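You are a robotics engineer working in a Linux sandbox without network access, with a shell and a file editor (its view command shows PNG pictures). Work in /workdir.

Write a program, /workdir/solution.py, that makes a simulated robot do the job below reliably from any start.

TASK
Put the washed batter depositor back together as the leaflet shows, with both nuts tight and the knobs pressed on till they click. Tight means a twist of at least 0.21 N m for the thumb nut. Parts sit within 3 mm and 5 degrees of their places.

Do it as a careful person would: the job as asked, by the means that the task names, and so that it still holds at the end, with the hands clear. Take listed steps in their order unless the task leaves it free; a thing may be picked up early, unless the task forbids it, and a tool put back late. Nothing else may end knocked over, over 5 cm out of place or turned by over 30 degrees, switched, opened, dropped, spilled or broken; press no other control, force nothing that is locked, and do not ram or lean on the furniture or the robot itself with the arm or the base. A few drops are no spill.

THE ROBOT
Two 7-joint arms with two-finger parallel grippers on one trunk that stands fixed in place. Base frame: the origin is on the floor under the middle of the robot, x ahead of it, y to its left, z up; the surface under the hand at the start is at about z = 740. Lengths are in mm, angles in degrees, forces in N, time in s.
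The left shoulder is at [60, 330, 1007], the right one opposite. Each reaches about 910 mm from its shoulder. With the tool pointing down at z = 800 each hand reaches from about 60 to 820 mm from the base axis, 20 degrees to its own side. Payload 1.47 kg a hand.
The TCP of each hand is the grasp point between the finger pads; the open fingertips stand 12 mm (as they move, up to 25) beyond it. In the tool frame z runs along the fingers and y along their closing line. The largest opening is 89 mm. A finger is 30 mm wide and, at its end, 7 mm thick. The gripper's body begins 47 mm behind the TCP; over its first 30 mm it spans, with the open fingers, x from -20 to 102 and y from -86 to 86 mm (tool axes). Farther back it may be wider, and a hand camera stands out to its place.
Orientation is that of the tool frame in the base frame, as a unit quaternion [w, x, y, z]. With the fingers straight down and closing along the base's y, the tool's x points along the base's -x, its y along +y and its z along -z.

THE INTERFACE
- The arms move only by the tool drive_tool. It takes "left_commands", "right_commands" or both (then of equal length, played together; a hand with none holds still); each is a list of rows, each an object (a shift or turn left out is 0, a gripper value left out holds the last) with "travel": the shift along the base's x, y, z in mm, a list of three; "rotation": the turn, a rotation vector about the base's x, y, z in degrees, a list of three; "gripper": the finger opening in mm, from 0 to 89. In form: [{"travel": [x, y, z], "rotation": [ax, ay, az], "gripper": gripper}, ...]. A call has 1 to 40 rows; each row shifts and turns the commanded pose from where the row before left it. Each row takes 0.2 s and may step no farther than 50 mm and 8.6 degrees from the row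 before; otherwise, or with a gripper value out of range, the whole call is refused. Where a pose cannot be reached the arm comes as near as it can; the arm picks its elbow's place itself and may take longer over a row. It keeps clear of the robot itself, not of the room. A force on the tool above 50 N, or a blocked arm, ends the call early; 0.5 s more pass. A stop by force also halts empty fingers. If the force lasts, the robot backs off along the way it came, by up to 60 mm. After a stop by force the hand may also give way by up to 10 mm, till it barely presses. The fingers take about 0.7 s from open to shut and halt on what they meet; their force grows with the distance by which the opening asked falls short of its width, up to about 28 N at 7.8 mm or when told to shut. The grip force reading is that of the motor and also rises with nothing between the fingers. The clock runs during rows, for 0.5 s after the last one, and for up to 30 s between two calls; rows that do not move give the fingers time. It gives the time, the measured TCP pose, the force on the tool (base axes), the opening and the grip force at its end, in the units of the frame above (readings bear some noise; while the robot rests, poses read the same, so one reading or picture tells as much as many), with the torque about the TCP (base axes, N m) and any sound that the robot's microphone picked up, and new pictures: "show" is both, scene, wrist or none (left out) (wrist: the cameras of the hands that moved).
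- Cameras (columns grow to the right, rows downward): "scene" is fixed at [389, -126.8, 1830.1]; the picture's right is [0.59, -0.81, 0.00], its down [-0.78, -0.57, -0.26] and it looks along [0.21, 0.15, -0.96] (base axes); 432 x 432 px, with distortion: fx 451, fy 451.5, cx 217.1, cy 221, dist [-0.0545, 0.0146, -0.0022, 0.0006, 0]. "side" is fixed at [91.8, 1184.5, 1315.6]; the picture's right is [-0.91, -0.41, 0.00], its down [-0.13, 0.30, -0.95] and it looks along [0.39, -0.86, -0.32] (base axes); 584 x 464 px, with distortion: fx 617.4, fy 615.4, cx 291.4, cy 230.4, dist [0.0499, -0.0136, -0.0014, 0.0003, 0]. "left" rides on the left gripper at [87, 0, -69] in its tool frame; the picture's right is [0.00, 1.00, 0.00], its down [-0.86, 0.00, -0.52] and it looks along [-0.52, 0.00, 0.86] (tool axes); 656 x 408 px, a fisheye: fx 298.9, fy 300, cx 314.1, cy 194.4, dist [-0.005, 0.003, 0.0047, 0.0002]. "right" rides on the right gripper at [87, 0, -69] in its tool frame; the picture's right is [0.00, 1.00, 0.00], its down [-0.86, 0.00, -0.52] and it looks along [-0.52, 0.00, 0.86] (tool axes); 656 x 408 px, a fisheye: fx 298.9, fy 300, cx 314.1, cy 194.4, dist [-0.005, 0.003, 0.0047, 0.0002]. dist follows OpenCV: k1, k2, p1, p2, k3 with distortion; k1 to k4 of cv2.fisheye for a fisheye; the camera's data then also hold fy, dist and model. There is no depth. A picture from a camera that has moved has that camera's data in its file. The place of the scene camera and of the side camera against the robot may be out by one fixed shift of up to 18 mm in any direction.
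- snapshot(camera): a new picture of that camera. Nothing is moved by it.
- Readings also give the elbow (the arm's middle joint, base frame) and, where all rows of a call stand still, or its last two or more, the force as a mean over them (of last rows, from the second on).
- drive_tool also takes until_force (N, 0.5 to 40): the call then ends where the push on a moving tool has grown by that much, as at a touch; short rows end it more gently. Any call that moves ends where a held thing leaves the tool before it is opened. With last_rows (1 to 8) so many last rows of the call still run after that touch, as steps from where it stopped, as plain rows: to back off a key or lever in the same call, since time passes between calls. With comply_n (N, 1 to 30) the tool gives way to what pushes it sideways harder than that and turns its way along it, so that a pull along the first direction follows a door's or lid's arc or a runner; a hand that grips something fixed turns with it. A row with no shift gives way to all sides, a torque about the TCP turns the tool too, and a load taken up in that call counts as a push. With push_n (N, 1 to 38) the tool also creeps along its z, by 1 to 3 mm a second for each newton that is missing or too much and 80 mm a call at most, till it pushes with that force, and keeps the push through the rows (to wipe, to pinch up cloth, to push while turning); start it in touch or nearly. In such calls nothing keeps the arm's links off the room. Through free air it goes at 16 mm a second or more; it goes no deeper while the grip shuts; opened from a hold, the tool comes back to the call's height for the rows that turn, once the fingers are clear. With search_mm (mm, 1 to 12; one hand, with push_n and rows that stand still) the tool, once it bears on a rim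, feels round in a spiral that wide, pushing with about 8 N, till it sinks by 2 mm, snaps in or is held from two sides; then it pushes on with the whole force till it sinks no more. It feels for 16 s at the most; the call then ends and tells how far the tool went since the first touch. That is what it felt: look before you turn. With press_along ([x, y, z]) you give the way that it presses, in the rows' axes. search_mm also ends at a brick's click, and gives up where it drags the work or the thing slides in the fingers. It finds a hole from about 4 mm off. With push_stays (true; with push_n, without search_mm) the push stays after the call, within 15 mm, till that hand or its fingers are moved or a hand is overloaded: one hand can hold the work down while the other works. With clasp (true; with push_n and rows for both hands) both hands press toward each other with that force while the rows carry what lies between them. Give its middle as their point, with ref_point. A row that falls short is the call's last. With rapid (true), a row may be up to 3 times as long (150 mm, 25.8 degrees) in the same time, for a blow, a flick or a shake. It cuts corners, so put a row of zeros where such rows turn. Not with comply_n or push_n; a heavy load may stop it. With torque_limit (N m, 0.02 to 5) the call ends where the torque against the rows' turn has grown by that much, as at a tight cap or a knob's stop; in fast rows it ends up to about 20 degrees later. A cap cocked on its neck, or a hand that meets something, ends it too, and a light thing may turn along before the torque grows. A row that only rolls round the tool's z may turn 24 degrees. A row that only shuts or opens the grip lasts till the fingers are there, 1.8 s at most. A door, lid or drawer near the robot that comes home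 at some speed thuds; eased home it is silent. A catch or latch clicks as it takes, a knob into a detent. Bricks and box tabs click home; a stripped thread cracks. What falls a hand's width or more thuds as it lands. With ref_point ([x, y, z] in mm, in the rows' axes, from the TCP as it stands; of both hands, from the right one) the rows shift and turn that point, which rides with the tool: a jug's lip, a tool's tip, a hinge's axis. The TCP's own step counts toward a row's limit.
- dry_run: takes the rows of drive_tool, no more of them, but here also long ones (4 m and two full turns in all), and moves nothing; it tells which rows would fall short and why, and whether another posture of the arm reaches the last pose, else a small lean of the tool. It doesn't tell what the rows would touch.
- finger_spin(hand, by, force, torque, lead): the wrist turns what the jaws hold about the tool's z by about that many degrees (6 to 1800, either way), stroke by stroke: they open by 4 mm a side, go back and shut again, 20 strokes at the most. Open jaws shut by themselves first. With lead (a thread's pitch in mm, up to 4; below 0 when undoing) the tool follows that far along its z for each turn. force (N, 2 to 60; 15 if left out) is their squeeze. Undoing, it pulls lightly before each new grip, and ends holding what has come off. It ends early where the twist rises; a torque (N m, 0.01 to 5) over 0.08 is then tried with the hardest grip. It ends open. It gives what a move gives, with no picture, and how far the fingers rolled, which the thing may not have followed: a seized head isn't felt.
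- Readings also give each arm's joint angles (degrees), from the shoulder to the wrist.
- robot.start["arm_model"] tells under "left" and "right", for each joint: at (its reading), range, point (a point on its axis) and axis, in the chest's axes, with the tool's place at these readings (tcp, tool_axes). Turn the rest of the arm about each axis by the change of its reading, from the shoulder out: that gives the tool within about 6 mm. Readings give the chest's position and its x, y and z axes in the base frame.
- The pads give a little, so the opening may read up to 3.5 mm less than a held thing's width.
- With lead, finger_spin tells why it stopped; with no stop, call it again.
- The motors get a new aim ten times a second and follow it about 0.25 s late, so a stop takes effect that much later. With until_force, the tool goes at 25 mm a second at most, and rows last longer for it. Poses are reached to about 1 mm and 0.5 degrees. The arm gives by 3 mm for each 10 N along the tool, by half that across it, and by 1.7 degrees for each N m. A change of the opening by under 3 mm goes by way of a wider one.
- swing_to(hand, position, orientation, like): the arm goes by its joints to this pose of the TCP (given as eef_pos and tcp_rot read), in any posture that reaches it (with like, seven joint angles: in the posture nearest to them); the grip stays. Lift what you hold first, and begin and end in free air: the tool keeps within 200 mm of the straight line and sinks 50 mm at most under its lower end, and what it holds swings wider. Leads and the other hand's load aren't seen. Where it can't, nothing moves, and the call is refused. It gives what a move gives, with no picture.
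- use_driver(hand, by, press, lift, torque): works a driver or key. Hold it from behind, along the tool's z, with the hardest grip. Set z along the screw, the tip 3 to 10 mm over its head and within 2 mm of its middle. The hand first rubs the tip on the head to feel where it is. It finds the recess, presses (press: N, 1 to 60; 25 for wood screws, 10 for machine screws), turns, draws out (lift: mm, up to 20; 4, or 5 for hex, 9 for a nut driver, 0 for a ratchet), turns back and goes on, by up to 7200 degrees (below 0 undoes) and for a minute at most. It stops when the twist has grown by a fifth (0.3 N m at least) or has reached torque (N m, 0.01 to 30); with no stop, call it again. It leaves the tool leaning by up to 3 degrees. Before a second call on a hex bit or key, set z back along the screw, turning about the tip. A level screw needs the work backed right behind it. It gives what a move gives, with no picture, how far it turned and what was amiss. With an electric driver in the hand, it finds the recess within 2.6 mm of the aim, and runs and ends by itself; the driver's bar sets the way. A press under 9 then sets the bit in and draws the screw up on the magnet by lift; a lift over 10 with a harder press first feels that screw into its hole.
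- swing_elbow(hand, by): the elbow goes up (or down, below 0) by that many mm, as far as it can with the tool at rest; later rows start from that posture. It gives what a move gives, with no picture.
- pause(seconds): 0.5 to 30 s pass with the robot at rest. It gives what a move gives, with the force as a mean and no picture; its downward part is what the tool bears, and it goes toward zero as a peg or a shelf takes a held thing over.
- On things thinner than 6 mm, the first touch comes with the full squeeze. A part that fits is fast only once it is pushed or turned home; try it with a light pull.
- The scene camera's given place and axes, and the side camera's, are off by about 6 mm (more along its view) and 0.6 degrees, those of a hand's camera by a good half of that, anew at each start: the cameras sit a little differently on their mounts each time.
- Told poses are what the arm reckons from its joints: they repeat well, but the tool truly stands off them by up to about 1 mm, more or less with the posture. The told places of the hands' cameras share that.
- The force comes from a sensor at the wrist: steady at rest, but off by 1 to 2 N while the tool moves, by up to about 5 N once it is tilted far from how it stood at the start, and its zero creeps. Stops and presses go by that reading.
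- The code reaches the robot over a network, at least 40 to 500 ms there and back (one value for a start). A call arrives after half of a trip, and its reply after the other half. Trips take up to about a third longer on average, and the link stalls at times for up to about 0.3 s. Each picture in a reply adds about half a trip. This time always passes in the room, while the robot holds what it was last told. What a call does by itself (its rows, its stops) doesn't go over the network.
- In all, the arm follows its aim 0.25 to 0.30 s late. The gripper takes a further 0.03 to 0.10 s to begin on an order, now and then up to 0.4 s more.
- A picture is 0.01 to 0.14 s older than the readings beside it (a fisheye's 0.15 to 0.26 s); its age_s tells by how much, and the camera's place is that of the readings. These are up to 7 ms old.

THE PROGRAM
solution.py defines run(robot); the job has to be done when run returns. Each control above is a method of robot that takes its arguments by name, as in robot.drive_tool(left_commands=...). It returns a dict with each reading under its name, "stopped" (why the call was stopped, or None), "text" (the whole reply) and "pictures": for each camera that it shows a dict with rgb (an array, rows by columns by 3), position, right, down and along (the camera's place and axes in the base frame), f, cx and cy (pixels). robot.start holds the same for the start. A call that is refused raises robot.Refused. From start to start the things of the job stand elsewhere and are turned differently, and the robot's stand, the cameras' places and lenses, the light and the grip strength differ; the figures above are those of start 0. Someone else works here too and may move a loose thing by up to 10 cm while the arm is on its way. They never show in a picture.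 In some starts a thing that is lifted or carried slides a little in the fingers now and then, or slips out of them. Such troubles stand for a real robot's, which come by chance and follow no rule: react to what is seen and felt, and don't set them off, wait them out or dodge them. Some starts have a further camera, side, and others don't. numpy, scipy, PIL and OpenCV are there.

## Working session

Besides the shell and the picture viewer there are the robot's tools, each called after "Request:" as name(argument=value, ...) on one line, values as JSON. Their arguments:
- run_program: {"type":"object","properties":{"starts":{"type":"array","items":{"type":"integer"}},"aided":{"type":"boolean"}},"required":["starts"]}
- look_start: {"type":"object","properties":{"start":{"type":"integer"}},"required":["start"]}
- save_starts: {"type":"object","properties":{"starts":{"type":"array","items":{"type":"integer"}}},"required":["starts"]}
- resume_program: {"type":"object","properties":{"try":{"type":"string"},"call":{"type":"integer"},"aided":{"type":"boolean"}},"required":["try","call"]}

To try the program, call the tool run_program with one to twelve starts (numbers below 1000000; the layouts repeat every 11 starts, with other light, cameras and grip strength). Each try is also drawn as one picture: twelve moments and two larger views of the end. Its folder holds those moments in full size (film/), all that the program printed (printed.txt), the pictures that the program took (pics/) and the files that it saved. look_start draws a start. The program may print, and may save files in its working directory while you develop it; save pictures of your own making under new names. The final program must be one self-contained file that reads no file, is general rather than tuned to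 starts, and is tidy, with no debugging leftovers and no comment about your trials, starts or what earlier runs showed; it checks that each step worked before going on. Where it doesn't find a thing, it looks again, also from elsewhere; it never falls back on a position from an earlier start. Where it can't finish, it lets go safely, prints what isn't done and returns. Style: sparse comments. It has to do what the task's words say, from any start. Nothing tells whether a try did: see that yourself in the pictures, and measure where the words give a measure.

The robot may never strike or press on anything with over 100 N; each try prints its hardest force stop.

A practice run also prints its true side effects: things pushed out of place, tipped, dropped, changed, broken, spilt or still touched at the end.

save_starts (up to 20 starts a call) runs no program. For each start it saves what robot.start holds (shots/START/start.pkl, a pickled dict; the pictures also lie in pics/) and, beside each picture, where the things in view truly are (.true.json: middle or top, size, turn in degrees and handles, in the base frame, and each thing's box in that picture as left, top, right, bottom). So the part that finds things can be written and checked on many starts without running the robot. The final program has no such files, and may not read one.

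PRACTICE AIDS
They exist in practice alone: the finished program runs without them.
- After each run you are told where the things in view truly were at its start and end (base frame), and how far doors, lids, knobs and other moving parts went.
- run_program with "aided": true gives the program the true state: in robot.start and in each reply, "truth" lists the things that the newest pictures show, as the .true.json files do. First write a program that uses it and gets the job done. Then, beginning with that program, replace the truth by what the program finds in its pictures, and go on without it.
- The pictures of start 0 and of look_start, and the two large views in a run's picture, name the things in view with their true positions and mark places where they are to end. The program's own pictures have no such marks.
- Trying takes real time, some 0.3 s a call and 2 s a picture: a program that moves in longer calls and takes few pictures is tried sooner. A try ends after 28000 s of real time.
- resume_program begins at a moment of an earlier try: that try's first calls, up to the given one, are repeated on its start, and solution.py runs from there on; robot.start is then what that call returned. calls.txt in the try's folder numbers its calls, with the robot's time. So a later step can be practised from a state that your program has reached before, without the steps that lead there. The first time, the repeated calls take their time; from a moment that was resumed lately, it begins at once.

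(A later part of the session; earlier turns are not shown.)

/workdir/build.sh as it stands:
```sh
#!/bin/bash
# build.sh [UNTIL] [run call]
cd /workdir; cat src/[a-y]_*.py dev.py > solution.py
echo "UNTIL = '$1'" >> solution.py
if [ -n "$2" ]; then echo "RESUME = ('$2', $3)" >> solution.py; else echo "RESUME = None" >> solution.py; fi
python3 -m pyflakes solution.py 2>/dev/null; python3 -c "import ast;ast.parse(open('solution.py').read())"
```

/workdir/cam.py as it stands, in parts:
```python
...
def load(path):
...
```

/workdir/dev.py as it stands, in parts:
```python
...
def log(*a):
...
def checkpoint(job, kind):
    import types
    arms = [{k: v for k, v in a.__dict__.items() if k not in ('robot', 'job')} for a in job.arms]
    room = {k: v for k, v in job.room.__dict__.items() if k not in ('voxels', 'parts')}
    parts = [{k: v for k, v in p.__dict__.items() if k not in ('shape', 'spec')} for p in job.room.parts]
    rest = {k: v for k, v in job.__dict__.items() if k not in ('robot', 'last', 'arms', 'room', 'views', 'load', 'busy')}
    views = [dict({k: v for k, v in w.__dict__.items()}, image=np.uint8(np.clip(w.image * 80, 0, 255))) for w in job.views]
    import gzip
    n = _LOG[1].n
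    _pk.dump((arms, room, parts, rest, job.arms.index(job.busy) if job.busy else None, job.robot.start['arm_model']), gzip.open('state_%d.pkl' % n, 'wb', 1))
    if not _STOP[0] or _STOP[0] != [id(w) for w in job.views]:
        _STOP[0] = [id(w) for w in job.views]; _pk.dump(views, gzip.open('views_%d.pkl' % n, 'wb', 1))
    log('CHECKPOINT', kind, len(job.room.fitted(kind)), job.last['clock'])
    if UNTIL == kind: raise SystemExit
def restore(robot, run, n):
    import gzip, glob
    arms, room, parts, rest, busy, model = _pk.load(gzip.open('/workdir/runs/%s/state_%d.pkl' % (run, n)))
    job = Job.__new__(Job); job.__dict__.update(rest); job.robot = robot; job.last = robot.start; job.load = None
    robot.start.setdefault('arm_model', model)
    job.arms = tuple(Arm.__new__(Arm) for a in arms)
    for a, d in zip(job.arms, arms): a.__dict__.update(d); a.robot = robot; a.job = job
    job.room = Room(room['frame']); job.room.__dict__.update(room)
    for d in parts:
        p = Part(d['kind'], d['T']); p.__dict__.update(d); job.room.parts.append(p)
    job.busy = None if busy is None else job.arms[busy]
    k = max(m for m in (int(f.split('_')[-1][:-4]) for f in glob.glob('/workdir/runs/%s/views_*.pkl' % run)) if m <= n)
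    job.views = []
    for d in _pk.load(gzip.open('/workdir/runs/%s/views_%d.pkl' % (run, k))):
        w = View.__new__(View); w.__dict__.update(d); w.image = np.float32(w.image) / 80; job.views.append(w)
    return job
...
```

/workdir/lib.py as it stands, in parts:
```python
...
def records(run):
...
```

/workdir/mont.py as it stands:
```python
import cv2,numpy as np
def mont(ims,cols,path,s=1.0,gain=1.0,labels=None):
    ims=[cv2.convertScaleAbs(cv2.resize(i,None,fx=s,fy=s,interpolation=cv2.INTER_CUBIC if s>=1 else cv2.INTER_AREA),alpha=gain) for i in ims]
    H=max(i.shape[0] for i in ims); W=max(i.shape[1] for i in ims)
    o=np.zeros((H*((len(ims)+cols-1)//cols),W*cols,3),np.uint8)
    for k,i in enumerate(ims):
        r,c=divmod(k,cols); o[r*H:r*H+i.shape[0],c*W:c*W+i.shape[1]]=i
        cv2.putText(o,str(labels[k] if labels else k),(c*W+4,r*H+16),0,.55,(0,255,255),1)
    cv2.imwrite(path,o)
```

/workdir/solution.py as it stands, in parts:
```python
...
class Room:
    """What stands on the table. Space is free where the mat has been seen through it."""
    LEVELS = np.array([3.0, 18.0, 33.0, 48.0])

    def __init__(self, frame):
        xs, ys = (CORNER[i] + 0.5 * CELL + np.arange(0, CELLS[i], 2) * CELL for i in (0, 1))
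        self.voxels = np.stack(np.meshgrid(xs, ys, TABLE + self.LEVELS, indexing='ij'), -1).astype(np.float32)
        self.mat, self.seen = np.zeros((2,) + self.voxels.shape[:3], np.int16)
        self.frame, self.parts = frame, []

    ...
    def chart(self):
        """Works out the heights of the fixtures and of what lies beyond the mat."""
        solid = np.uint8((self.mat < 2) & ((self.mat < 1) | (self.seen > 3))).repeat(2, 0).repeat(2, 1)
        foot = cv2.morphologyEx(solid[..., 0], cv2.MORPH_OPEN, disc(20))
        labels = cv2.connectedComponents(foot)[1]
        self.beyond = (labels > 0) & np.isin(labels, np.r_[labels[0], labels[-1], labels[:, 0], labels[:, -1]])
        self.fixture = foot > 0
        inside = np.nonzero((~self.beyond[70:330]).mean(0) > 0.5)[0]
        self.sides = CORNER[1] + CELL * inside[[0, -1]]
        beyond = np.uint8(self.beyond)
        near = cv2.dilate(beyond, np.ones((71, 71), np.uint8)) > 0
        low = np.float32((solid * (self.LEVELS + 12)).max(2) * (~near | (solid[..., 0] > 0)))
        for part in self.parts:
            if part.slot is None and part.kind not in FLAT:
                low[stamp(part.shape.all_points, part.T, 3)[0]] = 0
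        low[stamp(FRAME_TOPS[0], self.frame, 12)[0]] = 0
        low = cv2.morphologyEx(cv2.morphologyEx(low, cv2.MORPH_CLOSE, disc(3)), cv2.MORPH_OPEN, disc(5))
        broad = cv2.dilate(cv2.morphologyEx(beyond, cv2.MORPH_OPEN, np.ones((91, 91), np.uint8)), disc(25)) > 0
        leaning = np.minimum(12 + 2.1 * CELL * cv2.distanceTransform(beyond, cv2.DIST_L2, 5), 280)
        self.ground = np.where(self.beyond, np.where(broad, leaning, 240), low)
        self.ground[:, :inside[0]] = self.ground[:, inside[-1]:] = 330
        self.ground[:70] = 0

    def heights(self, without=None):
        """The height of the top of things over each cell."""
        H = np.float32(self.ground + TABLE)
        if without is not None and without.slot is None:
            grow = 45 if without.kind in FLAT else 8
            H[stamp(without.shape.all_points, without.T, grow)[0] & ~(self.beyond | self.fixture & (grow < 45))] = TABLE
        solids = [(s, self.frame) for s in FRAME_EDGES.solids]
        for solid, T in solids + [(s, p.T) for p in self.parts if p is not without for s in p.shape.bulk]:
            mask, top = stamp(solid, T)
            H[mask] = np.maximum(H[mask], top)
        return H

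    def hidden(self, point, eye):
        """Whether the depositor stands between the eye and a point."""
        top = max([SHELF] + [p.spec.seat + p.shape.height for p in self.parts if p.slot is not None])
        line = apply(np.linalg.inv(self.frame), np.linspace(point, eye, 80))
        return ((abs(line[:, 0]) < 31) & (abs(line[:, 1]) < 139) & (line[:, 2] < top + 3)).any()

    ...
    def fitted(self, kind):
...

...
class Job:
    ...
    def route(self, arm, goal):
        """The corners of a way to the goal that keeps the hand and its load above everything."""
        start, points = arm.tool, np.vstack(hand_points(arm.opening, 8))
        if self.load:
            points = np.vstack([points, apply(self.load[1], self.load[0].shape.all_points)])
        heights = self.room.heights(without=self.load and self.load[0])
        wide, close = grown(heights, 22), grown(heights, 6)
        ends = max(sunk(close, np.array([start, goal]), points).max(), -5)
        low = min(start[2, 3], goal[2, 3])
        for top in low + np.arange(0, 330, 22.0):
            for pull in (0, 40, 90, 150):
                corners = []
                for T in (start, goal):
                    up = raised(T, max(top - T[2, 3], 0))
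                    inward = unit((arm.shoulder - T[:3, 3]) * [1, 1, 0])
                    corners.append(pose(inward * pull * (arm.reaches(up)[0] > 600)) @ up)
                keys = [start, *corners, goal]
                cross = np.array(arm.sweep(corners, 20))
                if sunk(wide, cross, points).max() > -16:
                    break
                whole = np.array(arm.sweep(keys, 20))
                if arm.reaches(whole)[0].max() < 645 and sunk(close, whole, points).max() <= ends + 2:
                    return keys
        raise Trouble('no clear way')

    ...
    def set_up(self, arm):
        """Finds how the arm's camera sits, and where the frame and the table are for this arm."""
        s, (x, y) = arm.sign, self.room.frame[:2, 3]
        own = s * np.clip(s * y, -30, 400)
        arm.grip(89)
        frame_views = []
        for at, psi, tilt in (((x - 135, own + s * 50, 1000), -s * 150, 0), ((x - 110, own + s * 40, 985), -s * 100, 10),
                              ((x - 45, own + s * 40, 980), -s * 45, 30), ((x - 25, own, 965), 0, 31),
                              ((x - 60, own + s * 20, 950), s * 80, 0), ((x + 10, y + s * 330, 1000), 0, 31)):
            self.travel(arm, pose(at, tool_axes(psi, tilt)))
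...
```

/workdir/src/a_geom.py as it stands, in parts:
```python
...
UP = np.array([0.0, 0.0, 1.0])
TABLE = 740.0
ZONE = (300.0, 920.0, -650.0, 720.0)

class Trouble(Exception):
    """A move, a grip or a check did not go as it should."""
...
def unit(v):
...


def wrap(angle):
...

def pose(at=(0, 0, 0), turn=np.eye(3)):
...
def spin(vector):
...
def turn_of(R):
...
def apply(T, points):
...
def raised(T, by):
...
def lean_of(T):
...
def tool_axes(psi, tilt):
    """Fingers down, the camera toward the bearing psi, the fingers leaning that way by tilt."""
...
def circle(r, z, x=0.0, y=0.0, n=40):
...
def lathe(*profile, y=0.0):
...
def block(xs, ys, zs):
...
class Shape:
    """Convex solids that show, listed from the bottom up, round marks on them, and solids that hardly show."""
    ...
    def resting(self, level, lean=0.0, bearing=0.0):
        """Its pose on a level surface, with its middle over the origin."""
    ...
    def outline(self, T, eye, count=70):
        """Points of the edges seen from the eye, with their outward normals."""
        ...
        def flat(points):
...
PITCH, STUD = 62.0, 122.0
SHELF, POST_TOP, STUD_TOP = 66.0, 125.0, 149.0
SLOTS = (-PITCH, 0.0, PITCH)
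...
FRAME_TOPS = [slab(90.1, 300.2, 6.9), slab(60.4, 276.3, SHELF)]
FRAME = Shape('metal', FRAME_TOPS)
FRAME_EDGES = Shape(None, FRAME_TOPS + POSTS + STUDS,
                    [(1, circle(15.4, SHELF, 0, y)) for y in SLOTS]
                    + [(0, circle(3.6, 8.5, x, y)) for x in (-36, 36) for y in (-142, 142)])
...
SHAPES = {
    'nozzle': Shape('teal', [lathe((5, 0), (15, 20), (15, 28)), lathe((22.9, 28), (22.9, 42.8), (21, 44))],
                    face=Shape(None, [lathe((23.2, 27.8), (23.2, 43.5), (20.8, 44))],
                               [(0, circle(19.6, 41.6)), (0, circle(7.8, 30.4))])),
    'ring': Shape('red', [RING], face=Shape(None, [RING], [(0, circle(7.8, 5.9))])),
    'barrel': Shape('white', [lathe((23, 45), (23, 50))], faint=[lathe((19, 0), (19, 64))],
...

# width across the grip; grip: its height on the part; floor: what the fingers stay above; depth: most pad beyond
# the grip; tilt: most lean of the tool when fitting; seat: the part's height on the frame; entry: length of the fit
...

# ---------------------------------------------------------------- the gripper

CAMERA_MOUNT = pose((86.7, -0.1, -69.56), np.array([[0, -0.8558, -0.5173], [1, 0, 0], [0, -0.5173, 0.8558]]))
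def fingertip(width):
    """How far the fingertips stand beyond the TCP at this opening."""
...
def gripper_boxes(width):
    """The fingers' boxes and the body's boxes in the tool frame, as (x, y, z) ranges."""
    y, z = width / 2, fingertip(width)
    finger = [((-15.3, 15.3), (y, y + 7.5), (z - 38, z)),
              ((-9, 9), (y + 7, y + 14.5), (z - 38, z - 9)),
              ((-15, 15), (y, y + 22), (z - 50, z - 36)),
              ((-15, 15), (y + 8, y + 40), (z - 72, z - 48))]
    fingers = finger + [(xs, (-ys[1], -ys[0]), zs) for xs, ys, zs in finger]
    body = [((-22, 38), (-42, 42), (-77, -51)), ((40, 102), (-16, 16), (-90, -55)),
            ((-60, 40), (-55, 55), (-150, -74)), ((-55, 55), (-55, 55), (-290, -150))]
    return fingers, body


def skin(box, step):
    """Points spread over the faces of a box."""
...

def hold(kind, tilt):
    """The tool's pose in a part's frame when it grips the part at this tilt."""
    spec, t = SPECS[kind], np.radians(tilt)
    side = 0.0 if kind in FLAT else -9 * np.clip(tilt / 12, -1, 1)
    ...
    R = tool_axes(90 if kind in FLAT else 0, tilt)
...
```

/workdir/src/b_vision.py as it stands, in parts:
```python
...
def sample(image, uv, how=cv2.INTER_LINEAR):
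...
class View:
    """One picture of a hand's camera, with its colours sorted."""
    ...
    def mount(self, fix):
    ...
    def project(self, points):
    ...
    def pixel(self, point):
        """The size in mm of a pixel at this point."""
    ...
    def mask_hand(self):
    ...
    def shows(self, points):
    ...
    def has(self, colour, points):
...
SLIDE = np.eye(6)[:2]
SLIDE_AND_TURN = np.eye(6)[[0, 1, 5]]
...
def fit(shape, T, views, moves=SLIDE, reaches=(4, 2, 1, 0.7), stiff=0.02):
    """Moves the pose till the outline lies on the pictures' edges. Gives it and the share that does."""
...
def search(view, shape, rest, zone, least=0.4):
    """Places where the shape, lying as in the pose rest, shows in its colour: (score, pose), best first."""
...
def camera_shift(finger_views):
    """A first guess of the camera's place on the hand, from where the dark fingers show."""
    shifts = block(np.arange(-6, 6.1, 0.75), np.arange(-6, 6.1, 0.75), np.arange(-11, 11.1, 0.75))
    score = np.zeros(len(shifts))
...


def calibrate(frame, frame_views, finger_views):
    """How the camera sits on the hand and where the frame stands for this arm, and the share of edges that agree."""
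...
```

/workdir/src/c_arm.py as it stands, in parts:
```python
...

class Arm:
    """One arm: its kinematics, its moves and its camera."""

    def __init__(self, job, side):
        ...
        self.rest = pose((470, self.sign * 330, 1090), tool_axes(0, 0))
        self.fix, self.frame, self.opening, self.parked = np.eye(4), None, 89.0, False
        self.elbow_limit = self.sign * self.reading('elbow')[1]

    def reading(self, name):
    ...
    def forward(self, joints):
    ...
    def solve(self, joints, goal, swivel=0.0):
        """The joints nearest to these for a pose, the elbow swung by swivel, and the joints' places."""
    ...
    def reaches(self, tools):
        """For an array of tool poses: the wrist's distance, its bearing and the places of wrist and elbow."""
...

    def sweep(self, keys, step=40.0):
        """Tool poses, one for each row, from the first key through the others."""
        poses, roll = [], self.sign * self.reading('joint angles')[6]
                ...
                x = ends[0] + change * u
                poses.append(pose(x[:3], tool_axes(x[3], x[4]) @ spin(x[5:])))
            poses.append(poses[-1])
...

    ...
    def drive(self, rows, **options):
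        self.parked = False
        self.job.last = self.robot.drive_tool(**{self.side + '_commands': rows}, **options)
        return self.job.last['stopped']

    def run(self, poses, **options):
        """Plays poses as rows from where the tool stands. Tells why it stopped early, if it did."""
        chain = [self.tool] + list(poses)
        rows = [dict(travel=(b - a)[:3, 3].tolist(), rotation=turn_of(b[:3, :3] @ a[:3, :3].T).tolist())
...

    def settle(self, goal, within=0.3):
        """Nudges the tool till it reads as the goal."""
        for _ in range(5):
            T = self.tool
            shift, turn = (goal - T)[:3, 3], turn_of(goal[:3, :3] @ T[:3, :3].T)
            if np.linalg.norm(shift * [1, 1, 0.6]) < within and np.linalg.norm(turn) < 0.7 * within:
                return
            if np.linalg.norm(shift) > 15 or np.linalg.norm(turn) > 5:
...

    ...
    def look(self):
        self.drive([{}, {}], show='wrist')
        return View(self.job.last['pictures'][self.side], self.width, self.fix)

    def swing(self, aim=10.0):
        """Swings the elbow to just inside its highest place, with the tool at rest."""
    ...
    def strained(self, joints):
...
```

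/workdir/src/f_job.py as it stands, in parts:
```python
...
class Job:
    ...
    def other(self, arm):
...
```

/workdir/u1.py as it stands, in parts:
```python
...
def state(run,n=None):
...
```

```bash
cd /workdir && cp -r src src_old && python3 - <<'E'
import re
s=open('src/a_geom.py').read()
s=s.replace("ZONE = (300.0, 920.0, -650.0, 720.0)","ZONE = (240.0, 960.0, -720.0, 780.0)")
a=s.index("# width across the grip"); b=s.index("# ---------------------------------------------------------------- the gripper")
s=s[:a]+'''GLASS = Shape(None, [lathe((19, 0), (19, 43)), lathe((23.2, 43.7), (23.2, 50))])
IN_PLACE = {'ring': Shape(None, [circle(7.8, 5.9)]),
            'piston': Shape(None, [lathe((7.5, 66), (7.5, 85)), lathe((4, 85), (4, 104.3)), circle(2.8, 104.8)])}

# width, grip: the part's width and height where it is gripped; floor: what the fingers stay above; depth: most pad
# beyond the grip; tilt: most lean of the tool when fitting; seat: the part's height on the frame; entry: length of
# the fit; slots: its places along the frame; leans: how it may lie once it has fallen
Spec = namedtuple('Spec', 'width grip floor depth tilt seat entry slots leans')
SPECS = {
    'nozzle': Spec(46, 38.0, 28, 8, 62, 38.0, 28, SLOTS, (59, 180)),
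    'ring': Spec(37, 4.5, 0, 3, 13, 69.0, 13, SLOTS, ()),
    'barrel': Spec(38, 58.0, 50, 7, 36, 75.0, 7, SLOTS, (85, 180)),
    'plate': Spec(54, 4.0, -9, 7, 36, 125.0, 24, (0.0,), ()),
    'nut': Spec(28, 12.0, 3, 7, 0, 133.0, 16, (-STUD, STUD), (49, 90, 180)),
    'piston': Spec(15, 78.0, 65, 11, 42, 75.0, 64, SLOTS, (96,)),
    'bar': Spec(24, 4.0, -9, 7, 36, 160.0, 20, (0.0,), ()),
    'knob': Spec(24, 12.0, 1, 9, 36, 168.0, 12, SLOTS, (90, 180)),
}
FALLEN_GRIPS = {'nozzle': (46, 36.0), 'barrel': (46, 47.0), 'nut': (28, 12.0), 'piston': (15, 72.0), 'knob': (24, 10.0)}
FLAT = ('plate', 'bar')
REST_TOP = 16.0


'''+s[b:]
a=s.index("              ((-15, 15), (y + 8, y + 40)"); b=s.index("    return fingers, body")
s=s[:a]+'''              ((-15, 15), (y + 8, min(y + 51, 87)), (-66, z - 47))]
    fingers = finger + [(xs, (-ys[1], -ys[0]), zs) for xs, ys, zs in finger]
    body = [((-24, 27), (-50, 50), (-100, -49)), ((-38, 38), (-52, 52), (-150, -100)), ((-61, -30), (-17, 17), (-122, -82)),
            ((72, 111), (-15, 15), (-96, -56)), ((30, 80), (-9, 9), (-130, -78)), ((-46, 46), (-54, 54), (-290, -150))]
'''+s[b:]
a=s.index("def hold(kind, tilt):")
s=s[:a]+'''def hold(kind, width, height, tilt, limits):
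    """The tool's pose in a part's frame for a grip at this tilt, with as much pad on the part as the limits allow.

    Each limit is the tool's tilt over a surface and the grip's height above that surface."""
    side, depth = np.meshgrid(np.arange(-14, 14.1, 0.5), np.arange(0.5, SPECS[kind].depth + 0.1, 0.5))
    worth = (15.3 - abs(side)) * depth
    for angle, room in limits:
        t = np.radians(angle)
        worth *= 15.3 * abs(np.sin(t)) + side * np.sin(t) + depth * np.cos(t) < room - 1.49
    if not worth.any():
        return None
    R, k = tool_axes(90 if kind in FLAT else 0, tilt), worth.argmax()
    return pose(UP * height - R @ [side.flat[k], 0, fingertip(width) - depth.flat[k]], R)
'''
open('src/a_geom.py','w').write(s)

s=open('src/b_vision.py').read()
s=s.replace("shifts = block(np.arange(-6, 6.1, 0.75), np.arange(-6, 6.1, 0.75), np.arange(-11, 11.1, 0.75))","shifts = block(np.arange(-7.5, 7.6, 0.75), np.arange(-7.5, 7.6, 0.75), np.arange(-18, 18.1, 1.0))")
open('src/b_vision.py','w').write(s)

s=open('src/c_arm.py').read()
s=s.replace('''    def sweep(self, keys, step=40.0):
        """Tool poses, one for each row, from the first key through the others."""''','''    def drawn_in(self, T):
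        """The pose, moved toward the shoulder if it is out of reach."""
        beyond = self.reaches(T)[0] - REACH
        return pose(unit((self.shoulder - T[:3, 3]) * [1, 1, 0]) * 1.1 * beyond) @ T if beyond > 0 else T

    def sweep(self, keys, step=40.0):
        """Tool poses, one for each row, from the first key through the others."""''')
s=s.replace("poses.append(pose(x[:3], tool_axes(x[3], x[4]) @ spin(x[5:])))","poses.append(self.drawn_in(pose(x[:3], tool_axes(x[3], x[4]) @ spin(x[5:]))))")
s=s.replace("class Arm:","REACH = 641.0\n\n\nclass Arm:").replace("moving\n\nREACH","moving\n\nREACH")
s=s.replace('''        self.job.last = self.robot.drive_tool(**{self.side + '_commands': rows}, **options)
        return self.job.last['stopped']
''','''        self.job.last = self.robot.drive_tool(**{self.side + '_commands': rows}, **options)
        self.clicked |= any(word in self.job.last['text'] for word in ('snap', 'click'))
        if self.job.load and 'left the tool' in (self.job.last['stopped'] or ''):
            raise Trouble('it slipped from the fingers')
        return self.job.last['stopped']
''')
s=s.replace("self.fix, self.frame, self.opening, self.parked = np.eye(4), None, 89.0, False","self.fix, self.frame, self.opening, self.parked, self.clicked = np.eye(4), None, 89.0, False, False")
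s=s.replace('''    def settle(self, goal, within=0.3):
        """Nudges the tool till it reads as the goal."""
        for _ in range(5):
            T = self.tool
            shift, turn = (goal - T)[:3, 3], turn_of(goal[:3, :3] @ T[:3, :3].T)
            if np.linalg.norm(shift * [1, 1, 0.6]) < within and np.linalg.norm(turn) < 0.7 * within:
                return''','''    def settle(self, goal, within=0.3):
        """Nudges the tool till it reads as the goal."""
        for i in range(9):
            T, slack = self.tool, within + 0.06 * i
            shift, turn = (goal - T)[:3, 3], turn_of(goal[:3, :3] @ T[:3, :3].T)
            if np.linalg.norm(shift * [1, 1, 0.4]) < slack and np.linalg.norm(turn) < 0.7 * slack:
                return''')
open('src/c_arm.py','w').write(s)
E
cat > src/d_room.py <<'E'


# ---------------------------------------------------------------- the room

CORNER, CELL, CELLS = np.array([120.0, -860.0]), 2.0, (520, 860)


def disc(diameter):
    return cv2.getStructuringElement(cv2.MORPH_ELLIPSE, (2 * int(diameter / 2) + 1,) * 2)


def cell_of(points):
    ij = np.rint((np.asarray(points)[..., :2] - CORNER) / CELL).astype(int)
    return np.clip(ij[..., 0], 0, CELLS[0] - 1), np.clip(ij[..., 1], 0, CELLS[1] - 1)


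def footprint(points):
    return cv2.convexHull(np.int32(np.column_stack(cell_of(points)[::-1])))


def under(points, grow):
    """The cells under these points and round them."""
    mask = cv2.fillConvexPoly(np.zeros(CELLS, np.uint8), footprint(points), 1)
    return cv2.dilate(mask, disc(2 * grow / CELL)) > 0


def zone_round(point, reach):
    return point[0] - reach, point[0] + reach, point[1] - reach, point[1] + reach


class Part:
    def __init__(self, kind, T, score=0.0, slot=None):
        self.kind, self.shape, self.spec = kind, SHAPES[kind], SPECS[kind]
        self.T, self.score, self.slot, self.misses = T, score, slot, 0

    @property
    def at(self):
        return apply(self.T, self.shape.middle)

    @property
    def points(self):
        return apply(self.T, self.shape.all_points)

    @property
    def fallen(self):
        return self.kind not in FLAT and lean_of(self.T) > 25

    @property
    def moves(self):
        """The ways in which its pose on the table is open."""
        if self.kind in FLAT:
            return SLIDE_AND_TURN
        if not 25 < lean_of(self.T) < 155:
            return SLIDE
        return np.vstack([SLIDE_AND_TURN, np.r_[0, 0, 0, unit(np.cross(UP, self.T[:3, 2]))]])

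    def gone(self, view):
        """Whether the view plainly shows the mat where the part should be."""
        size = view.pixel(self.at)
        if size > 0.06 * self.shape.radius + 0.8 or not view.shows(self.at[None])[0]:
            return False
        points, normals = self.shape.outline(self.T, view.eye, 40)
        probes = points - (2.0 if self.kind == 'barrel' else 3.0) * normals
        return view.has('mat', probes).mean() > 0.62 and view.has(self.shape.colour, probes).mean() < 0.2

    def clashes(self, other):
        room = 0.72 * (min(self.shape.radius, 40) + min(other.shape.radius, 40))
        return self.shape.colour == other.shape.colour and np.linalg.norm((self.at - other.at)[:2]) < room


class Room:
    """What stands on the table. Space is free where the mat has been seen through it."""
    LEVELS = np.array([3.0, 18.0, 33.0, 48.0])

    def __init__(self, frame):
        xs, ys = (CORNER[i] + 0.5 * CELL + np.arange(0, CELLS[i], 2) * CELL for i in (0, 1))
        self.voxels = np.stack(np.meshgrid(xs, ys, TABLE + self.LEVELS, indexing='ij'), -1).astype(np.float32)
        self.mat, self.seen = np.zeros((2,) + self.voxels.shape[:3], np.int16)
        self.frame, self.parts, self.toppled = frame, [], {'nozzle'}

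    def carve(self, view):
        uv = view.project(self.voxels)
        shown = sample(view.clear, uv) > 0
        self.seen += shown
        self.mat += shown & (sample(view.maps['mat'], uv) > 150)

    def vacate(self, part):
        if part.kind not in FLAT and part.points[:, 2].min() < TABLE + 4:
            self.mat[(under(part.points, 3) & ~self.beyond)[::2, ::2]] += 2

    def chart(self):
        """Works out the heights of the fixtures and of what lies beyond the mat."""
        solid = np.uint8((self.mat < 2) & ((self.mat < 1) | (self.seen > 3))).repeat(2, 0).repeat(2, 1)
        foot = cv2.morphologyEx(solid[..., 0], cv2.MORPH_OPEN, disc(20))
        labels = cv2.connectedComponents(foot)[1]
        self.beyond = (labels > 0) & np.isin(labels, np.r_[labels[0], labels[-1], labels[:, 0], labels[:, -1]])
        self.fixture = foot > 0
        inside = np.nonzero((~self.beyond[70:330]).mean(0) > 0.5)[0]
        self.sides = CORNER[1] + CELL * inside[[0, -1]]
        beyond = np.uint8(self.beyond)
        near = cv2.dilate(beyond, np.ones((71, 71), np.uint8)) > 0
        low = np.float32((solid * (self.LEVELS + 12)).max(2) * (~near | (solid[..., 0] > 0)))
        for part in self.loose():
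            if part.kind not in FLAT:
                low[under(part.points, 3)] = 0
        low[under(apply(self.frame, FRAME_TOPS[0]), 12)] = 0
        low = cv2.morphologyEx(cv2.morphologyEx(low, cv2.MORPH_CLOSE, disc(3)), cv2.MORPH_OPEN, disc(5))
        broad = cv2.dilate(cv2.morphologyEx(beyond, cv2.MORPH_OPEN, np.ones((91, 91), np.uint8)), disc(25)) > 0
        leaning = np.minimum(12 + 2.1 * CELL * cv2.distanceTransform(beyond, cv2.DIST_L2, 5), 280)
        self.ground = np.where(self.beyond, np.where(broad, leaning, 240), low)
        self.ground[:, :inside[0]] = self.ground[:, inside[-1]:] = 330
        self.ground[:70] = 0

    def heights(self, without=None, parts=None):
        """The height of the top of things over each cell."""
        ground, things = np.float32(self.ground + TABLE), np.zeros(CELLS, np.float32)
        if without and without.slot is None and without.kind in FLAT:
            ground[under(without.points, 45) & ~self.beyond] = TABLE
        elif without and without.slot is None:
            ground[under(without.points, 8) & ~self.fixture] = TABLE
        solids = [apply(self.frame, solid) for solid in FRAME_EDGES.solids]
        solids += [apply(p.T, solid) for p in parts or self.parts if p is not without for solid in p.shape.bulk]
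        for points in sorted(solids, key=lambda points: points[:, 2].max()):
            cv2.fillConvexPoly(things, footprint(points), points[:, 2].max())
        return np.maximum(ground, things)

    def hidden(self, point, eye):
        """Whether the depositor stands between the eye and a point."""
        top = max([SHELF] + [p.spec.seat + p.shape.height for p in self.parts if p.slot is not None])
        line = apply(np.linalg.inv(self.frame), np.linspace(point, eye, 80))
        return ((abs(line[:, 0]) < 31) & (abs(line[:, 1]) < 139) & (line[:, 2] < top + 3)).any()

    def loose(self, kind=None):
        return [p for p in self.parts if p.slot is None and kind in (None, p.kind)]

    def open_slots(self, kind):
        return [s for s in SPECS[kind].slots if not any(p.kind == kind and p.slot == s for p in self.parts)]

    def missing(self, kind):
        return len(self.open_slots(kind)) > len(self.loose(kind))

    def spot(self, view, kind, level, zone, aloft=False):
        """The round parts of a kind that the view shows on the mat, or aloft on something at this level."""
        shape, rests = SHAPES[kind], [(0, 0)]
        if kind in self.toppled:
            rests += [(lean, bearing) for lean in SPECS[kind].leans for bearing in range(0, 360, 15 if lean < 180 else 360)]

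        def possible(at):
            barred = self.fixture if shape.colour == 'white' else self.beyond
            return aloft or not (barred[cell_of(at)] or self.hidden(at, view.eye))

        hits = [(score, T) for lean, bearing in rests
                for score, T in search(view, shape, shape.resting(level, lean, bearing), zone, 0.42 if lean else 0.5)
                if possible(apply(T, shape.middle))]
        tried = []
        for score, T in sorted(hits, key=lambda hit: -hit[0]):
            part = Part(kind, T)
            if sum(part.clashes(p) and abs(lean_of(p.T) - lean_of(T)) < 20 for p in tried) < 3:
                part.T, match = fit(shape, T, [view], part.moves, stiff=0.1 if part.fallen else 0.02)
                part.score = score + match - 0.1 * view.pixel(part.at) - 0.12 * part.fallen
                if kind == 'barrel' and part.fallen:
                    part.score += 0.5 * (fit(GLASS, part.T, [view], reaches=(1,))[1] - 0.5)
                tried.append(part)
        return [part for part in tried if part.score > 1.1]

    def merge(self, found, views):
        """Takes in what was found, and drops what the views show not to be there."""
        for part in self.loose():
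            if any(view.pixel(part.at) < 1.2 and view.shows(part.at[None])[0] for view in views):
                part.score = min(part.score, 1.35)
        kept = []
        for part in sorted(self.loose() + found, key=lambda p: -p.score):
            rival = next((p for p in kept if p.clashes(part)), None)
            if rival:
                rival.misses = max(rival.misses, part.misses)
            elif not any(part.gone(view) for view in views):
                kept.append(part)
        self.parts = [p for p in self.parts if p.slot is not None] + kept

    def notice(self, views, zone=ZONE):
        """Brings the list of loose round parts up to date from views that show the same state."""
        level, kinds = self.frame[2, 3], [k for k in SPECS if k not in FLAT and self.open_slots(k)]
        self.merge([p for view in views for kind in kinds for p in self.spot(view, kind, level, zone)], views)
        kinds = [k for k in kinds if self.missing(k) and k not in self.toppled]
        if kinds:
            self.toppled.update(kinds)
            self.merge([p for view in views for kind in kinds for p in self.spot(view, kind, level, zone)], views)
        self.chart()
E
cat > src/e_plan.py <<'E'


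# ---------------------------------------------------------------- planning

# tool: its pose in the part's frame; lean: that of the part when it is set down; price: of setting it down
Grip = namedtuple('Grip', 'width tool lean price')
Plan = namedtuple('Plan', 'cost arm part grip pick opening place slot')
BEARINGS = np.array([pose(turn=spin(UP * a)) for a in np.arange(-180.0, 180.0, 7.5)])
HALF_TURN = BEARINGS[0]
LIFT = 95.0


def hand_points(opening, step=3.5):
    fingers, body = gripper_boxes(opening)
    return (np.vstack([skin(box, step if i % 4 < 2 else 2 * step) for i, box in enumerate(fingers)]),
            np.vstack([skin(box, 3.2 * step) for box in body]))


def sunk(heights, tools, points):
    """For each tool pose, how deep the points lie under the tops of things."""
    world = points @ tools[:, :3, :3].transpose(0, 2, 1) + tools[:, None, :3, 3]
    return (heights[cell_of(world)] - world[..., 2]).max(1)


def grown(heights, by):
    return cv2.dilate(heights, disc(2 * by / CELL))


def strain(arm, tools, rise):
    """Rates tool poses, and the same poses higher up, for the arm's reach and the room for its elbow."""
    cost, psi = np.zeros(len(tools)), np.degrees(np.arctan2(tools[:, 0, 1], -tools[:, 1, 1]))
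    for T in (tools, raised(tools, rise)):
        far, bearing, wrist, elbow = arm.reaches(T)
        roll = abs(wrap(psi - bearing))
        bend = np.degrees(np.arccos((unit(wrist - elbow) * T[:, :3, 2]).sum(1)))
        cost += np.maximum(far - 615, 0) / 25 + np.maximum(roll - 110, 0) / 50 + np.maximum(30 - bend, 0) / 20
        cost[(far > REACH) | (far < 290) | (roll > 152) | (bend > 112) | (arm.sign * elbow[:, 1] > arm.elbow_limit + 15)] = np.inf
        for point in (T[:, :3, 3], wrist):
            cost[np.linalg.norm((point - arm.rest[:3, 3] * [1, -1, 1])[:, :2], axis=1) < 240] = np.inf
    return cost


class Space:
    """Rates tool poses for how crowded the hand would be and how hard the arm would find them."""

    def __init__(self, heights, margin=0.0):
        heights = heights + np.float32(margin * (heights > TABLE + 1))
        self.maps = [grown(heights, by) for by in (0, 2, 4, 8, 14)]
        self.wide = cv2.dilate(heights, np.ones((51, 51), np.uint8))

    def rate(self, arm, tools, opening, rise):
        cost = strain(arm, tools, rise)
        _, _, wrist, elbow = arm.reaches(tools)
        for point in (wrist, 0.7 * wrist + 0.3 * elbow):
            cost[self.wide[cell_of(point)] > point[:, 2] - 65] = np.inf
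        fingers, body = hand_points(opening) if np.isfinite(cost).any() else (None, None)
        for points, lower, prices in ((fingers, 0, (100, 6, 2, 0.6, 0.2)), (body, 5, (100, 100, 20, 3, 0.6))):
            close = np.nonzero(cost < 100)[0]
            for heights, price in list(zip(self.maps, prices))[::-1]:
                close = close[sunk(heights, tools[close], points) > -lower] if len(close) else close
                cost[close] += price
        return cost

    def blind(self, tools, target):
        """Whether something stands between the camera and the target as the hand comes down."""
        eyes = (raised(tools, 30) @ CAMERA_MOUNT)[:, :3, 3]
        line = target + (eyes[:, None] - target) * np.linspace(0.15, 0.9, 16)[:, None]
        return (self.maps[2][cell_of(line)] > line[..., 2]).any(1)


def grips(part, level):
    """The grips worth trying on a part as it lies, each with its tool poses and a price for the tool's tilt."""
    kind, spec, lean = part.kind, part.spec, lean_of(part.T)
    if not part.fallen:
        at = apply(part.T, UP * spec.grip)
        stances = part.T @ BEARINGS[[0, 24]] if kind in FLAT else pose(at - UP * spec.grip) @ BEARINGS
        for tilt in range(-12, 43, 6):
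            limits = [(tilt, spec.grip - spec.floor), (tilt, max(at[2] - level, 4))]
            tool = hold(kind, spec.width, spec.grip, tilt, limits)
            if tool is not None:
                yield Grip(spec.width, tool, 0, 16 if kind == 'nozzle' else 7), stances @ tool, abs(tilt) / 15 + (tilt < 0)
        return
    width, height = FALLEN_GRIPS[kind]
    at, axis = apply(part.T, UP * height), part.T[:3, 2]
    if lean > 155:
        lies = [(180, pose(at + UP * height, spin([0, 180, 0])) @ BEARINGS)]
        targets = [(90, 20), (104, 23)]
    else:
        T = pose(part.T[:3, 3], spin(UP * np.degrees(np.arctan2(axis[1], axis[0]))) @ spin([0, lean, 0]))
        lies = [(lean, T[None]), (-lean, (T @ HALF_TURN)[None])]
        targets = [(0, 16 if kind == 'nozzle' else 7), (lean, 26)] + [(9, 10), (17, 14)] * (kind != 'nozzle')
    body = hand_points(width, 8)[1]
    for before, stances in lies:
        for tilt in range(-30, 61, 6):
            for after, price in [(sign * a, price) for a, price in targets for sign in ((1, -1) if a else (1,))]:
                own, rest = tilt + before, part.shape.resting(0, after)
                then, room = wrap(own - after), apply(rest, UP * height)[2] - spec.floor * (kind == 'nozzle' and not after)
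                tool = hold(kind, width, height, own, [(tilt, at[2] - level), (then, room)]) if -50 < then < 81 else None
                if tool is not None and apply(rest @ tool, body)[:, 2].min() > 7:
                    awkward = sum(max(t - 40, 0) / 12 + max(-t, 0) / 14 for t in (tilt, then))
                    yield Grip(width, tool, after, price), stances @ tool, awkward


def seat_of(arm, kind, slot):
    return arm.frame @ pose((0, slot, SPECS[kind].seat))


def placing(space, arm, kind, grip, T, fitting):
    """The cheapest tool pose that sets a part down as in the pose T, however turned."""
    spec, at = SPECS[kind], T[:3, 3] * [1, 1, 0]
    tools = (T @ BEARINGS[[0, 24]] if kind in FLAT else pose(at) @ BEARINGS @ pose(-at) @ T) @ grip.tool
    low = raised(tools, spec.entry if fitting and kind == 'ring' else 0.5)
    cost = space.rate(arm, low, grip.width + 7, 30 + spec.entry * fitting)
    if fitting and kind == 'nut':
        cost += abs(wrap(np.degrees(np.arctan2(tools[:, 0, 1], -tools[:, 1, 1])) - arm.reaches(tools)[1] - 100)) / 10
    return cost.min(), tools[cost.argmin()]


def plans(heights, arms, part, slots):
    """Ways to bring a part to one of the slots, or else to a free spot that is yet to be chosen."""
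    taking, setting, out = Space(heights, 4), Space(heights), []
    doubt = 4 * part.misses + 5 * max(0, 1.3 - part.score)
    for arm in arms:
        for grip, tools, awkward in grips(part, arm.frame[2, 3]):
            extra = 0.3 * np.linalg.norm(tools[:, :3, :3] - arm.tool[:3, :3], axis=(1, 2)) + 3 * taking.blind(tools, part.at)
            best = (np.inf,)
            for gap, price in ((11, 0.0), (6, 0.8)):
                if best[0] > 2:
                    cost = taking.rate(arm, tools, grip.width + gap, LIFT) + extra + price
                    best = min(best, (cost.min(), grip.width + gap, cost.argmin()))
            if best[0] > 60:
                continue
            plan = Plan(best[0] + awkward + doubt + 0.5 * arm.parked, arm, part, grip, tools[best[2]], best[1], None, None)
            direct = not grip.lean and (part.kind == 'nozzle' or not part.fallen)
            if direct and np.degrees(np.arccos(-grip.tool[2, 2])) < part.spec.tilt + 1:
                for slot in slots:
                    cost, place = placing(setting, arm, part.kind, grip, seat_of(arm, part.kind, slot), True)
                    out.append(plan._replace(cost=plan.cost + cost, place=place, slot=slot))
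            if part.kind not in FLAT:
                out.append(plan._replace(cost=plan.cost + grip.price))
    return [plan for plan in out if plan.cost < 90]


def route(arm, heights, start, goal, points):
    """The corners of a way to the goal that keeps the points, given in the tool frame, above everything."""
    wide, close = grown(heights, 22), grown(heights, 6)
    ends = max(sunk(close, np.array([start, goal]), points).max(), -5)
    for top in min(start[2, 3], goal[2, 3]) + np.arange(0, 380, 22.0):
        corners = [arm.drawn_in(raised(T, max(top - T[2, 3], 0))) for T in (start, goal)]
        if sunk(wide, np.array(arm.sweep(corners, 20)), points).max() < -16:
            if sunk(close, np.array(arm.sweep([start, *corners, goal], 20)), points).max() <= ends + 2:
                return [start, *corners, goal]
    return None
E
python3 - <<'E'
import sys; sys.path.insert(0,'/workdir')
from lib import *
R=records('016_start1'); m=R[0][2]['arm_model']['left']; print(m['range'], m['at'])
for k in SPECS:
    for t in (0,12,24,42):
        sp=SPECS[k]; T=hold(k,sp.width,sp.grip,t,[(t,sp.grip-sp.floor)]); 
        print(k,t,apply(np.linalg.inv(T),UP*sp.grip)-[0,0,fingertip(sp.width)],end=' | ')
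    print()
E
```

```text
[[-175.0, 175.0], [-116.0, 118.0], [-175.0, 175.0], [-3.0, 181.0], [-175.0, 175.0], [-95.0, 178.0], [-175.0, 175.0]] [49.5, -35.48, -26.61, 121.34, -15.2, 91.21, -153.0]
nozzle 0 [ 0.  0. -8.] | nozzle 12 [-0.5  0.  -5.5] | nozzle 24 [-4.5  0.  -4.5] | nozzle 42 [-9.5  0.  -6. ] | 
ring 0 [ 0.  0. -3.] | ring 12 [-8.   0.  -1.5] | ring 24 [-11.5   0.   -1.5] | ring 42 [-12.5   0.   -1.5] | 
barrel 0 [ 0.   0.  -6.5] | barrel 12 [-0.5  0.  -3.5] | barrel 24 [-7.5  0.  -3.5] | barrel 42 [-9.5  0.  -3.5] | 
plate 0 [ 0.  0. -7.] | plate 12 [ 0.  0. -7.] | plate 24 [-0.5  0.  -6. ] | plate 42 [-6.  0. -7.] | 
nut 0 [ 0.  0. -7.] | nut 12 [-0.5  0.  -4.5] | nut 24 [-7.   0.  -4.5] | nut 42 [-10.   0.  -5.] | 
piston 0 [  0.   0. -11.] | piston 12 [ 0.   0.  -8.5] | piston 24 [-0.5  0.  -6. ] | piston 42 [-7.  0. -8.] | 
bar 0 [ 0.  0. -7.] | bar 12 [-0.  0. -7.] | bar 24 [-0.5  0.  -6. ] | bar 42 [-6.  0. -7.] | 
knob 0 [ 0.  0. -9.] | knob 12 [-0.5  0.  -6.5] | knob 24 [-4.5  0.  -5.5] | knob 42 [-8.5  0.  -6.5] | 
```

```bash
cd /workdir && sed -i 's/ | (bend > 112)//' src/e_plan.py && sed -i 's/worth = (15.3 - abs(side)) \* depth/worth = np.minimum(15.3 - abs(side), 10) * depth - 0.01 * abs(side)/' src/a_geom.py && cat > src/f_job.py <<'E'


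# ---------------------------------------------------------------- getting about and looking round

# held: the part's pose in the tool frame; seen: that pose as the camera made it out
Load = namedtuple('Load', 'part grip held seen')


class Robot:
    """The two arms and what they know of the room."""

    def __init__(self, robot):
        self.robot, self.last = robot, robot.start
        self.arms = (Arm(self, 'right'), Arm(self, 'left'))
        self.room, self.views, self.load, self.busy = None, [], None, None

    def outline(self, opening, part=None, held=None):
        points = hand_points(opening, 8)
        return np.vstack(points + (apply(held, part.shape.all_points),) if part else points)

    def travel(self, arm, goal):
        """Takes the tool to the goal over the top of things, with the other arm out of the way."""
        if self.busy not in (None, arm):
            self.park()
        self.busy, start = arm, arm.tool
        if np.linalg.norm((goal - start)[:2, 3]) < 8 and np.linalg.norm((goal - start)[:3, :3]) < 0.1:
            return arm.glide(goal)
        part, held = (self.load.part, self.load.held) if self.load else (None, None)
        keys = route(arm, self.room.heights(part), start, goal, self.outline(max(arm.opening, arm.width), part, held))
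        if keys is None:
            raise Trouble('no clear way')
        arm.glide(keys[1])
        arm.cross(keys[2])
        arm.glide(goal)

    def park(self):
        self.travel(self.busy, self.busy.rest)
        self.busy.parked, self.busy = True, None

    def look(self, arm):
        view = arm.look()
        self.room.carve(view)
        return view

    def vantage(self, spot, arms=None):
        """An arm, and a pose of its tool, from which the camera looks down on a spot."""
        heights, points = grown(self.room.heights(), 26), self.outline(89)
        for back in range(40, 260, 20):
            for arm in sorted(arms or self.arms, key=lambda arm: -arm.sign * spot[1]):
                way = unit((spot - arm.shoulder) * [1, 1, 0])
                for height in (235, 290):
                    T = pose((*(spot - back * way)[:2], TABLE + height), tool_axes(np.degrees(np.arctan2(way[1], way[0])), 31))
                    if strain(arm, T[None], 0)[0] < 0.6 and sunk(heights, T[None], points)[0] < -20:
                        return arm, T
        return None, None

    def look_down(self, spot, arms=None):
        """A view of the spot from above, in a list that is empty if the hand can't get there."""
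        arm, T = self.vantage(np.array([*spot[:2], TABLE]), arms)
        try:
            if arm and self.busy in (None, arm) and arm.opening < 80 or arm and self.busy is not arm:
                arm.grip(89)
            if arm:
                self.travel(arm, T)
        except Trouble:
            return []
        return [self.look(arm)] if arm else []

    def free_spots(self, near, heights):
        """Places on the mat with room round them, the roomiest and nearest to a point first."""
        room = cv2.distanceTransform(np.uint8(heights < TABLE + 1), cv2.DIST_L2, 5) * CELL
        spots = block(np.arange(380, 640, 10.0), np.arange(-420, 421, 10.0), [0.0])
        worth = np.minimum(room[cell_of(spots)], 110) - 0.15 * np.linalg.norm(spots[:, :2] - near, axis=1)
        best = []
        for spot in spots[np.argsort(-worth)]:
            if room[cell_of(spot)] > 40 and len(best) < 30 and all(np.linalg.norm(spot - other) > 35 for other in best):
                best.append(spot)
        return best

    def find_frame(self):
        found = [fit(FRAME_EDGES, T, self.views, SLIDE_AND_TURN, (12, 8, 5, 4))
                 for view in self.views for yaw in (0, -6, 6, -12, 12, -18, 18)
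                 for _, T in search(view, FRAME, FRAME.resting(TABLE + 6.9, 0, yaw), (440, 860, -400, 400), 0.45)[:3]]
        T, match = max(found, key=lambda f: f[1], default=(None, 0))
        log('frame', [(round(m, 2), T[:2, 3]) for T, m in sorted(found, key=lambda f: -f[1])[:3]])
        return T if match > 0.4 else None

    def rechart(self, frame):
        self.room = Room(frame)
        for view in self.views:
            self.room.carve(view)
        self.room.chart()
        for arm, edge in zip(self.arms, self.room.sides):
            arm.elbow_limit = max(arm.sign * self.robot.start[arm.side + '_elbow'][1], arm.sign * edge - 135)

    def feel_table(self, arm):
        """Touches the mat at a free spot. Gives its height, and views of the fingers over it."""
        def over(spot, height):
            return pose(spot + UP * (TABLE + height), tool_axes(arm.reaches(pose(spot + UP * 800, tool_axes(0, 0)))[1], 0))

        space = Space(self.room.heights())
        spots = [spot for spot in self.free_spots((560, self.room.frame[1, 3] + arm.sign * 120), space.maps[0])
                 if space.rate(arm, over(spot, 27)[None], 30, 170)[0] < 0.5]
        for spot in spots[:4]:
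            self.travel(arm, over(spot, 190))
            views = []
            for opening in (89, 60, 30):
                arm.grip(opening)
                views.append(self.look(arm))
            if views[0].has('mat', circle(32, TABLE, *spot[:2])).mean() < 0.7:
                continue
            arm.glide(over(spot, 48))
            touched = arm.shift(-UP * 36, 1.2, until_force=3)
            level = arm.tool[2, 3] - fingertip(arm.width)
            log('level', level)
            arm.shift(UP * 130)
            if touched and abs(level - TABLE) < 8:
                return level, views
        raise Trouble('the table was not found')

    def set_up(self, arm):
        """Finds how the arm's camera sits, and where the frame and the table are for this arm."""
        s, (x, y) = arm.sign, self.room.frame[:2, 3]
        own = s * np.clip(s * y, -30, 400)
        for higher in (0, 25, -15):
            arm.grip(89)
            views = []
            for at, psi, tilt in (((x - 135, own + s * 50, 1000), -s * 150, 0), ((x - 110, own + s * 40, 985), -s * 100, 10),
                                  ((x - 45, own + s * 40, 980), -s * 45, 30), ((x - 25, own, 965), 0, 31),
                                  ((x - 60, own + s * 20, 950), s * 80, 0)):
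                self.travel(arm, pose(at + UP * higher, tool_axes(psi, tilt)))
                views.append(self.look(arm))
            self.room.chart()
            others = [self.views[self.arms.index(arm)]]
            for spot in ((x + 130, y + s * 110), (x + 50, y + s * 340)):
                others += self.look_down(spot, [arm])
                self.room.chart()
            start = self.room.frame.copy()
            start[2, 3], fingers = self.feel_table(arm)
            arm.fix, arm.frame, agree = calibrate(start, views, fingers)
            log('cal', arm.fix[:3, 3], arm.frame[:3, 3], turn_of(arm.frame[:3, :3])[2], agree)
            if agree > 0.75:
                for view in others:
                    view.mount(arm.fix)
                    view.mask_hand()
                self.views += views + others[1:] + fingers[:1]
                return
        raise Trouble('the frame could not be measured')

    def survey(self):
        self.views = [View(self.last['pictures'][arm.side], arm.width) for arm in self.arms]
        frame = self.find_frame()
        for arm in self.arms:
            if frame is None:
                arm.glide(pose(arm.tool[:3, 3] + [110, 0, 0], tool_axes(180, -20)))
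                self.views.append(arm.look())
                frame = self.find_frame()
        if frame is None:
            raise Trouble('the frame was not found')
        self.rechart(frame)
        self.busy = self.arms[1]
        for arm in self.arms:
            self.set_up(arm)
        self.rechart(self.arms[0].frame)
        self.room.notice(self.views)
        for kind in FLAT:
            self.room.notice_flat(kind, self.views)
E
cat >> src/c_arm.py <<'E'

    def glide(self, goal):
        if np.abs(self.tool - goal).max() > 1.5 or np.abs(self.tool - goal)[:3, :3].max() > 0.03:
            if self.run(self.sweep([self.tool, goal])):
                raise Trouble(self.job.last['stopped'])

    def cross(self, goal):
        """Glides to the goal, and stops on the way to swing the elbow up where it strays."""
        poses, stuck = self.sweep([self.tool, goal]), False
        while poses:
            joints, n = self.reading('joint angles'), 0
            for T in poses:
                joints, pivots = self.solve(joints, T)
                if joints is None or self.strained(joints) or self.sign * pivots[3, 1] > self.elbow_limit + 8:
                    break
                if n > 1 and not -30 < self.swivel(pivots) < 50:
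                    break
                n += 1
            if n == 0 and stuck:
                raise Trouble('the arm cannot go that way')
            if n and self.run(poses[:n]):
                raise Trouble(self.job.last['stopped'])
            poses, stuck = poses[n:], n == 0
            swivel = self.swivel(self.forward(self.reading('joint angles'))[1])
            if poses or not -12 < swivel < 32:
                self.swing(30 if stuck and swivel > 4 else 10)
E
cat >> src/d_room.py <<'E'

    def notice_flat(self, kind, views, levels=(REST_TOP,), zone=ZONE):
        """Seeks the plate or the bar, lying at one of these heights above the mat."""
        shape, found = SHAPES[kind], []
        for view in views:
            for level in levels:
                for yaw in range(0, 180, 6):
                    for score, T in search(view, shape, shape.resting(self.frame[2, 3] + level, 0, yaw), zone, 0.42)[:2]:
                        if not self.hidden(T[:3, 3], view.eye):
                            T, match = fit(shape, T, [view], SLIDE_AND_TURN, (7, 4, 2, 1))
                            found.append(Part(kind, T, score + match))
        log('flat', [(round(p.score, 2), p.at, turn_of(p.T[:3, :3])[2].round(1)) for p in sorted(found, key=lambda p: -p.score)[:4]])
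        best = max(found, key=lambda p: p.score, default=None)
        if best and best.score > (1.3 if kind == 'plate' else 1.0):
            self.parts = [p for p in self.parts if p.kind != kind] + [best]
E
cat > src/g_job.py <<'E'


class Job(Robot):
    def assemble(self):
        checkpoint(self, 'nozzle')
E
python3 - <<'E'
s=open('/workdir/dev.py').read()
s=s.replace("len(job.room.fitted(kind))","len(job.room.open_slots(kind))")
s=s.replace("p = Part(d['kind'], d['T']); p.__dict__.update(d); job.room.parts.append(p)","p = Part(d['kind'], d['T']); p.__dict__.update(d); job.room.parts.append(p)")
open('/workdir/dev.py','w').write(s)
s=open('/workdir/src/f_job.py').read()
s=s.replace('''        try:
            if arm and self.busy in (None, arm) and arm.opening < 80 or arm and self.busy is not arm:
                arm.grip(89)
            if arm:
                self.travel(arm, T)
        except Trouble:
            return []
        return [self.look(arm)] if arm else []
''','''        if arm is None:
            return []
        try:
            self.travel(arm, T)
        except Trouble:
            return []
        if arm.opening < 80:
            arm.grip(89)
        return [self.look(arm)]
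''').replace("""        self.room.notice(self.views)
        for kind in FLAT:
            self.room.notice_flat(kind, self.views)
""","""        #NOTICE
""")
open('/workdir/src/f_job.py','w').write(s)
E
./build.sh nozzle
```

```text
(no output)
```

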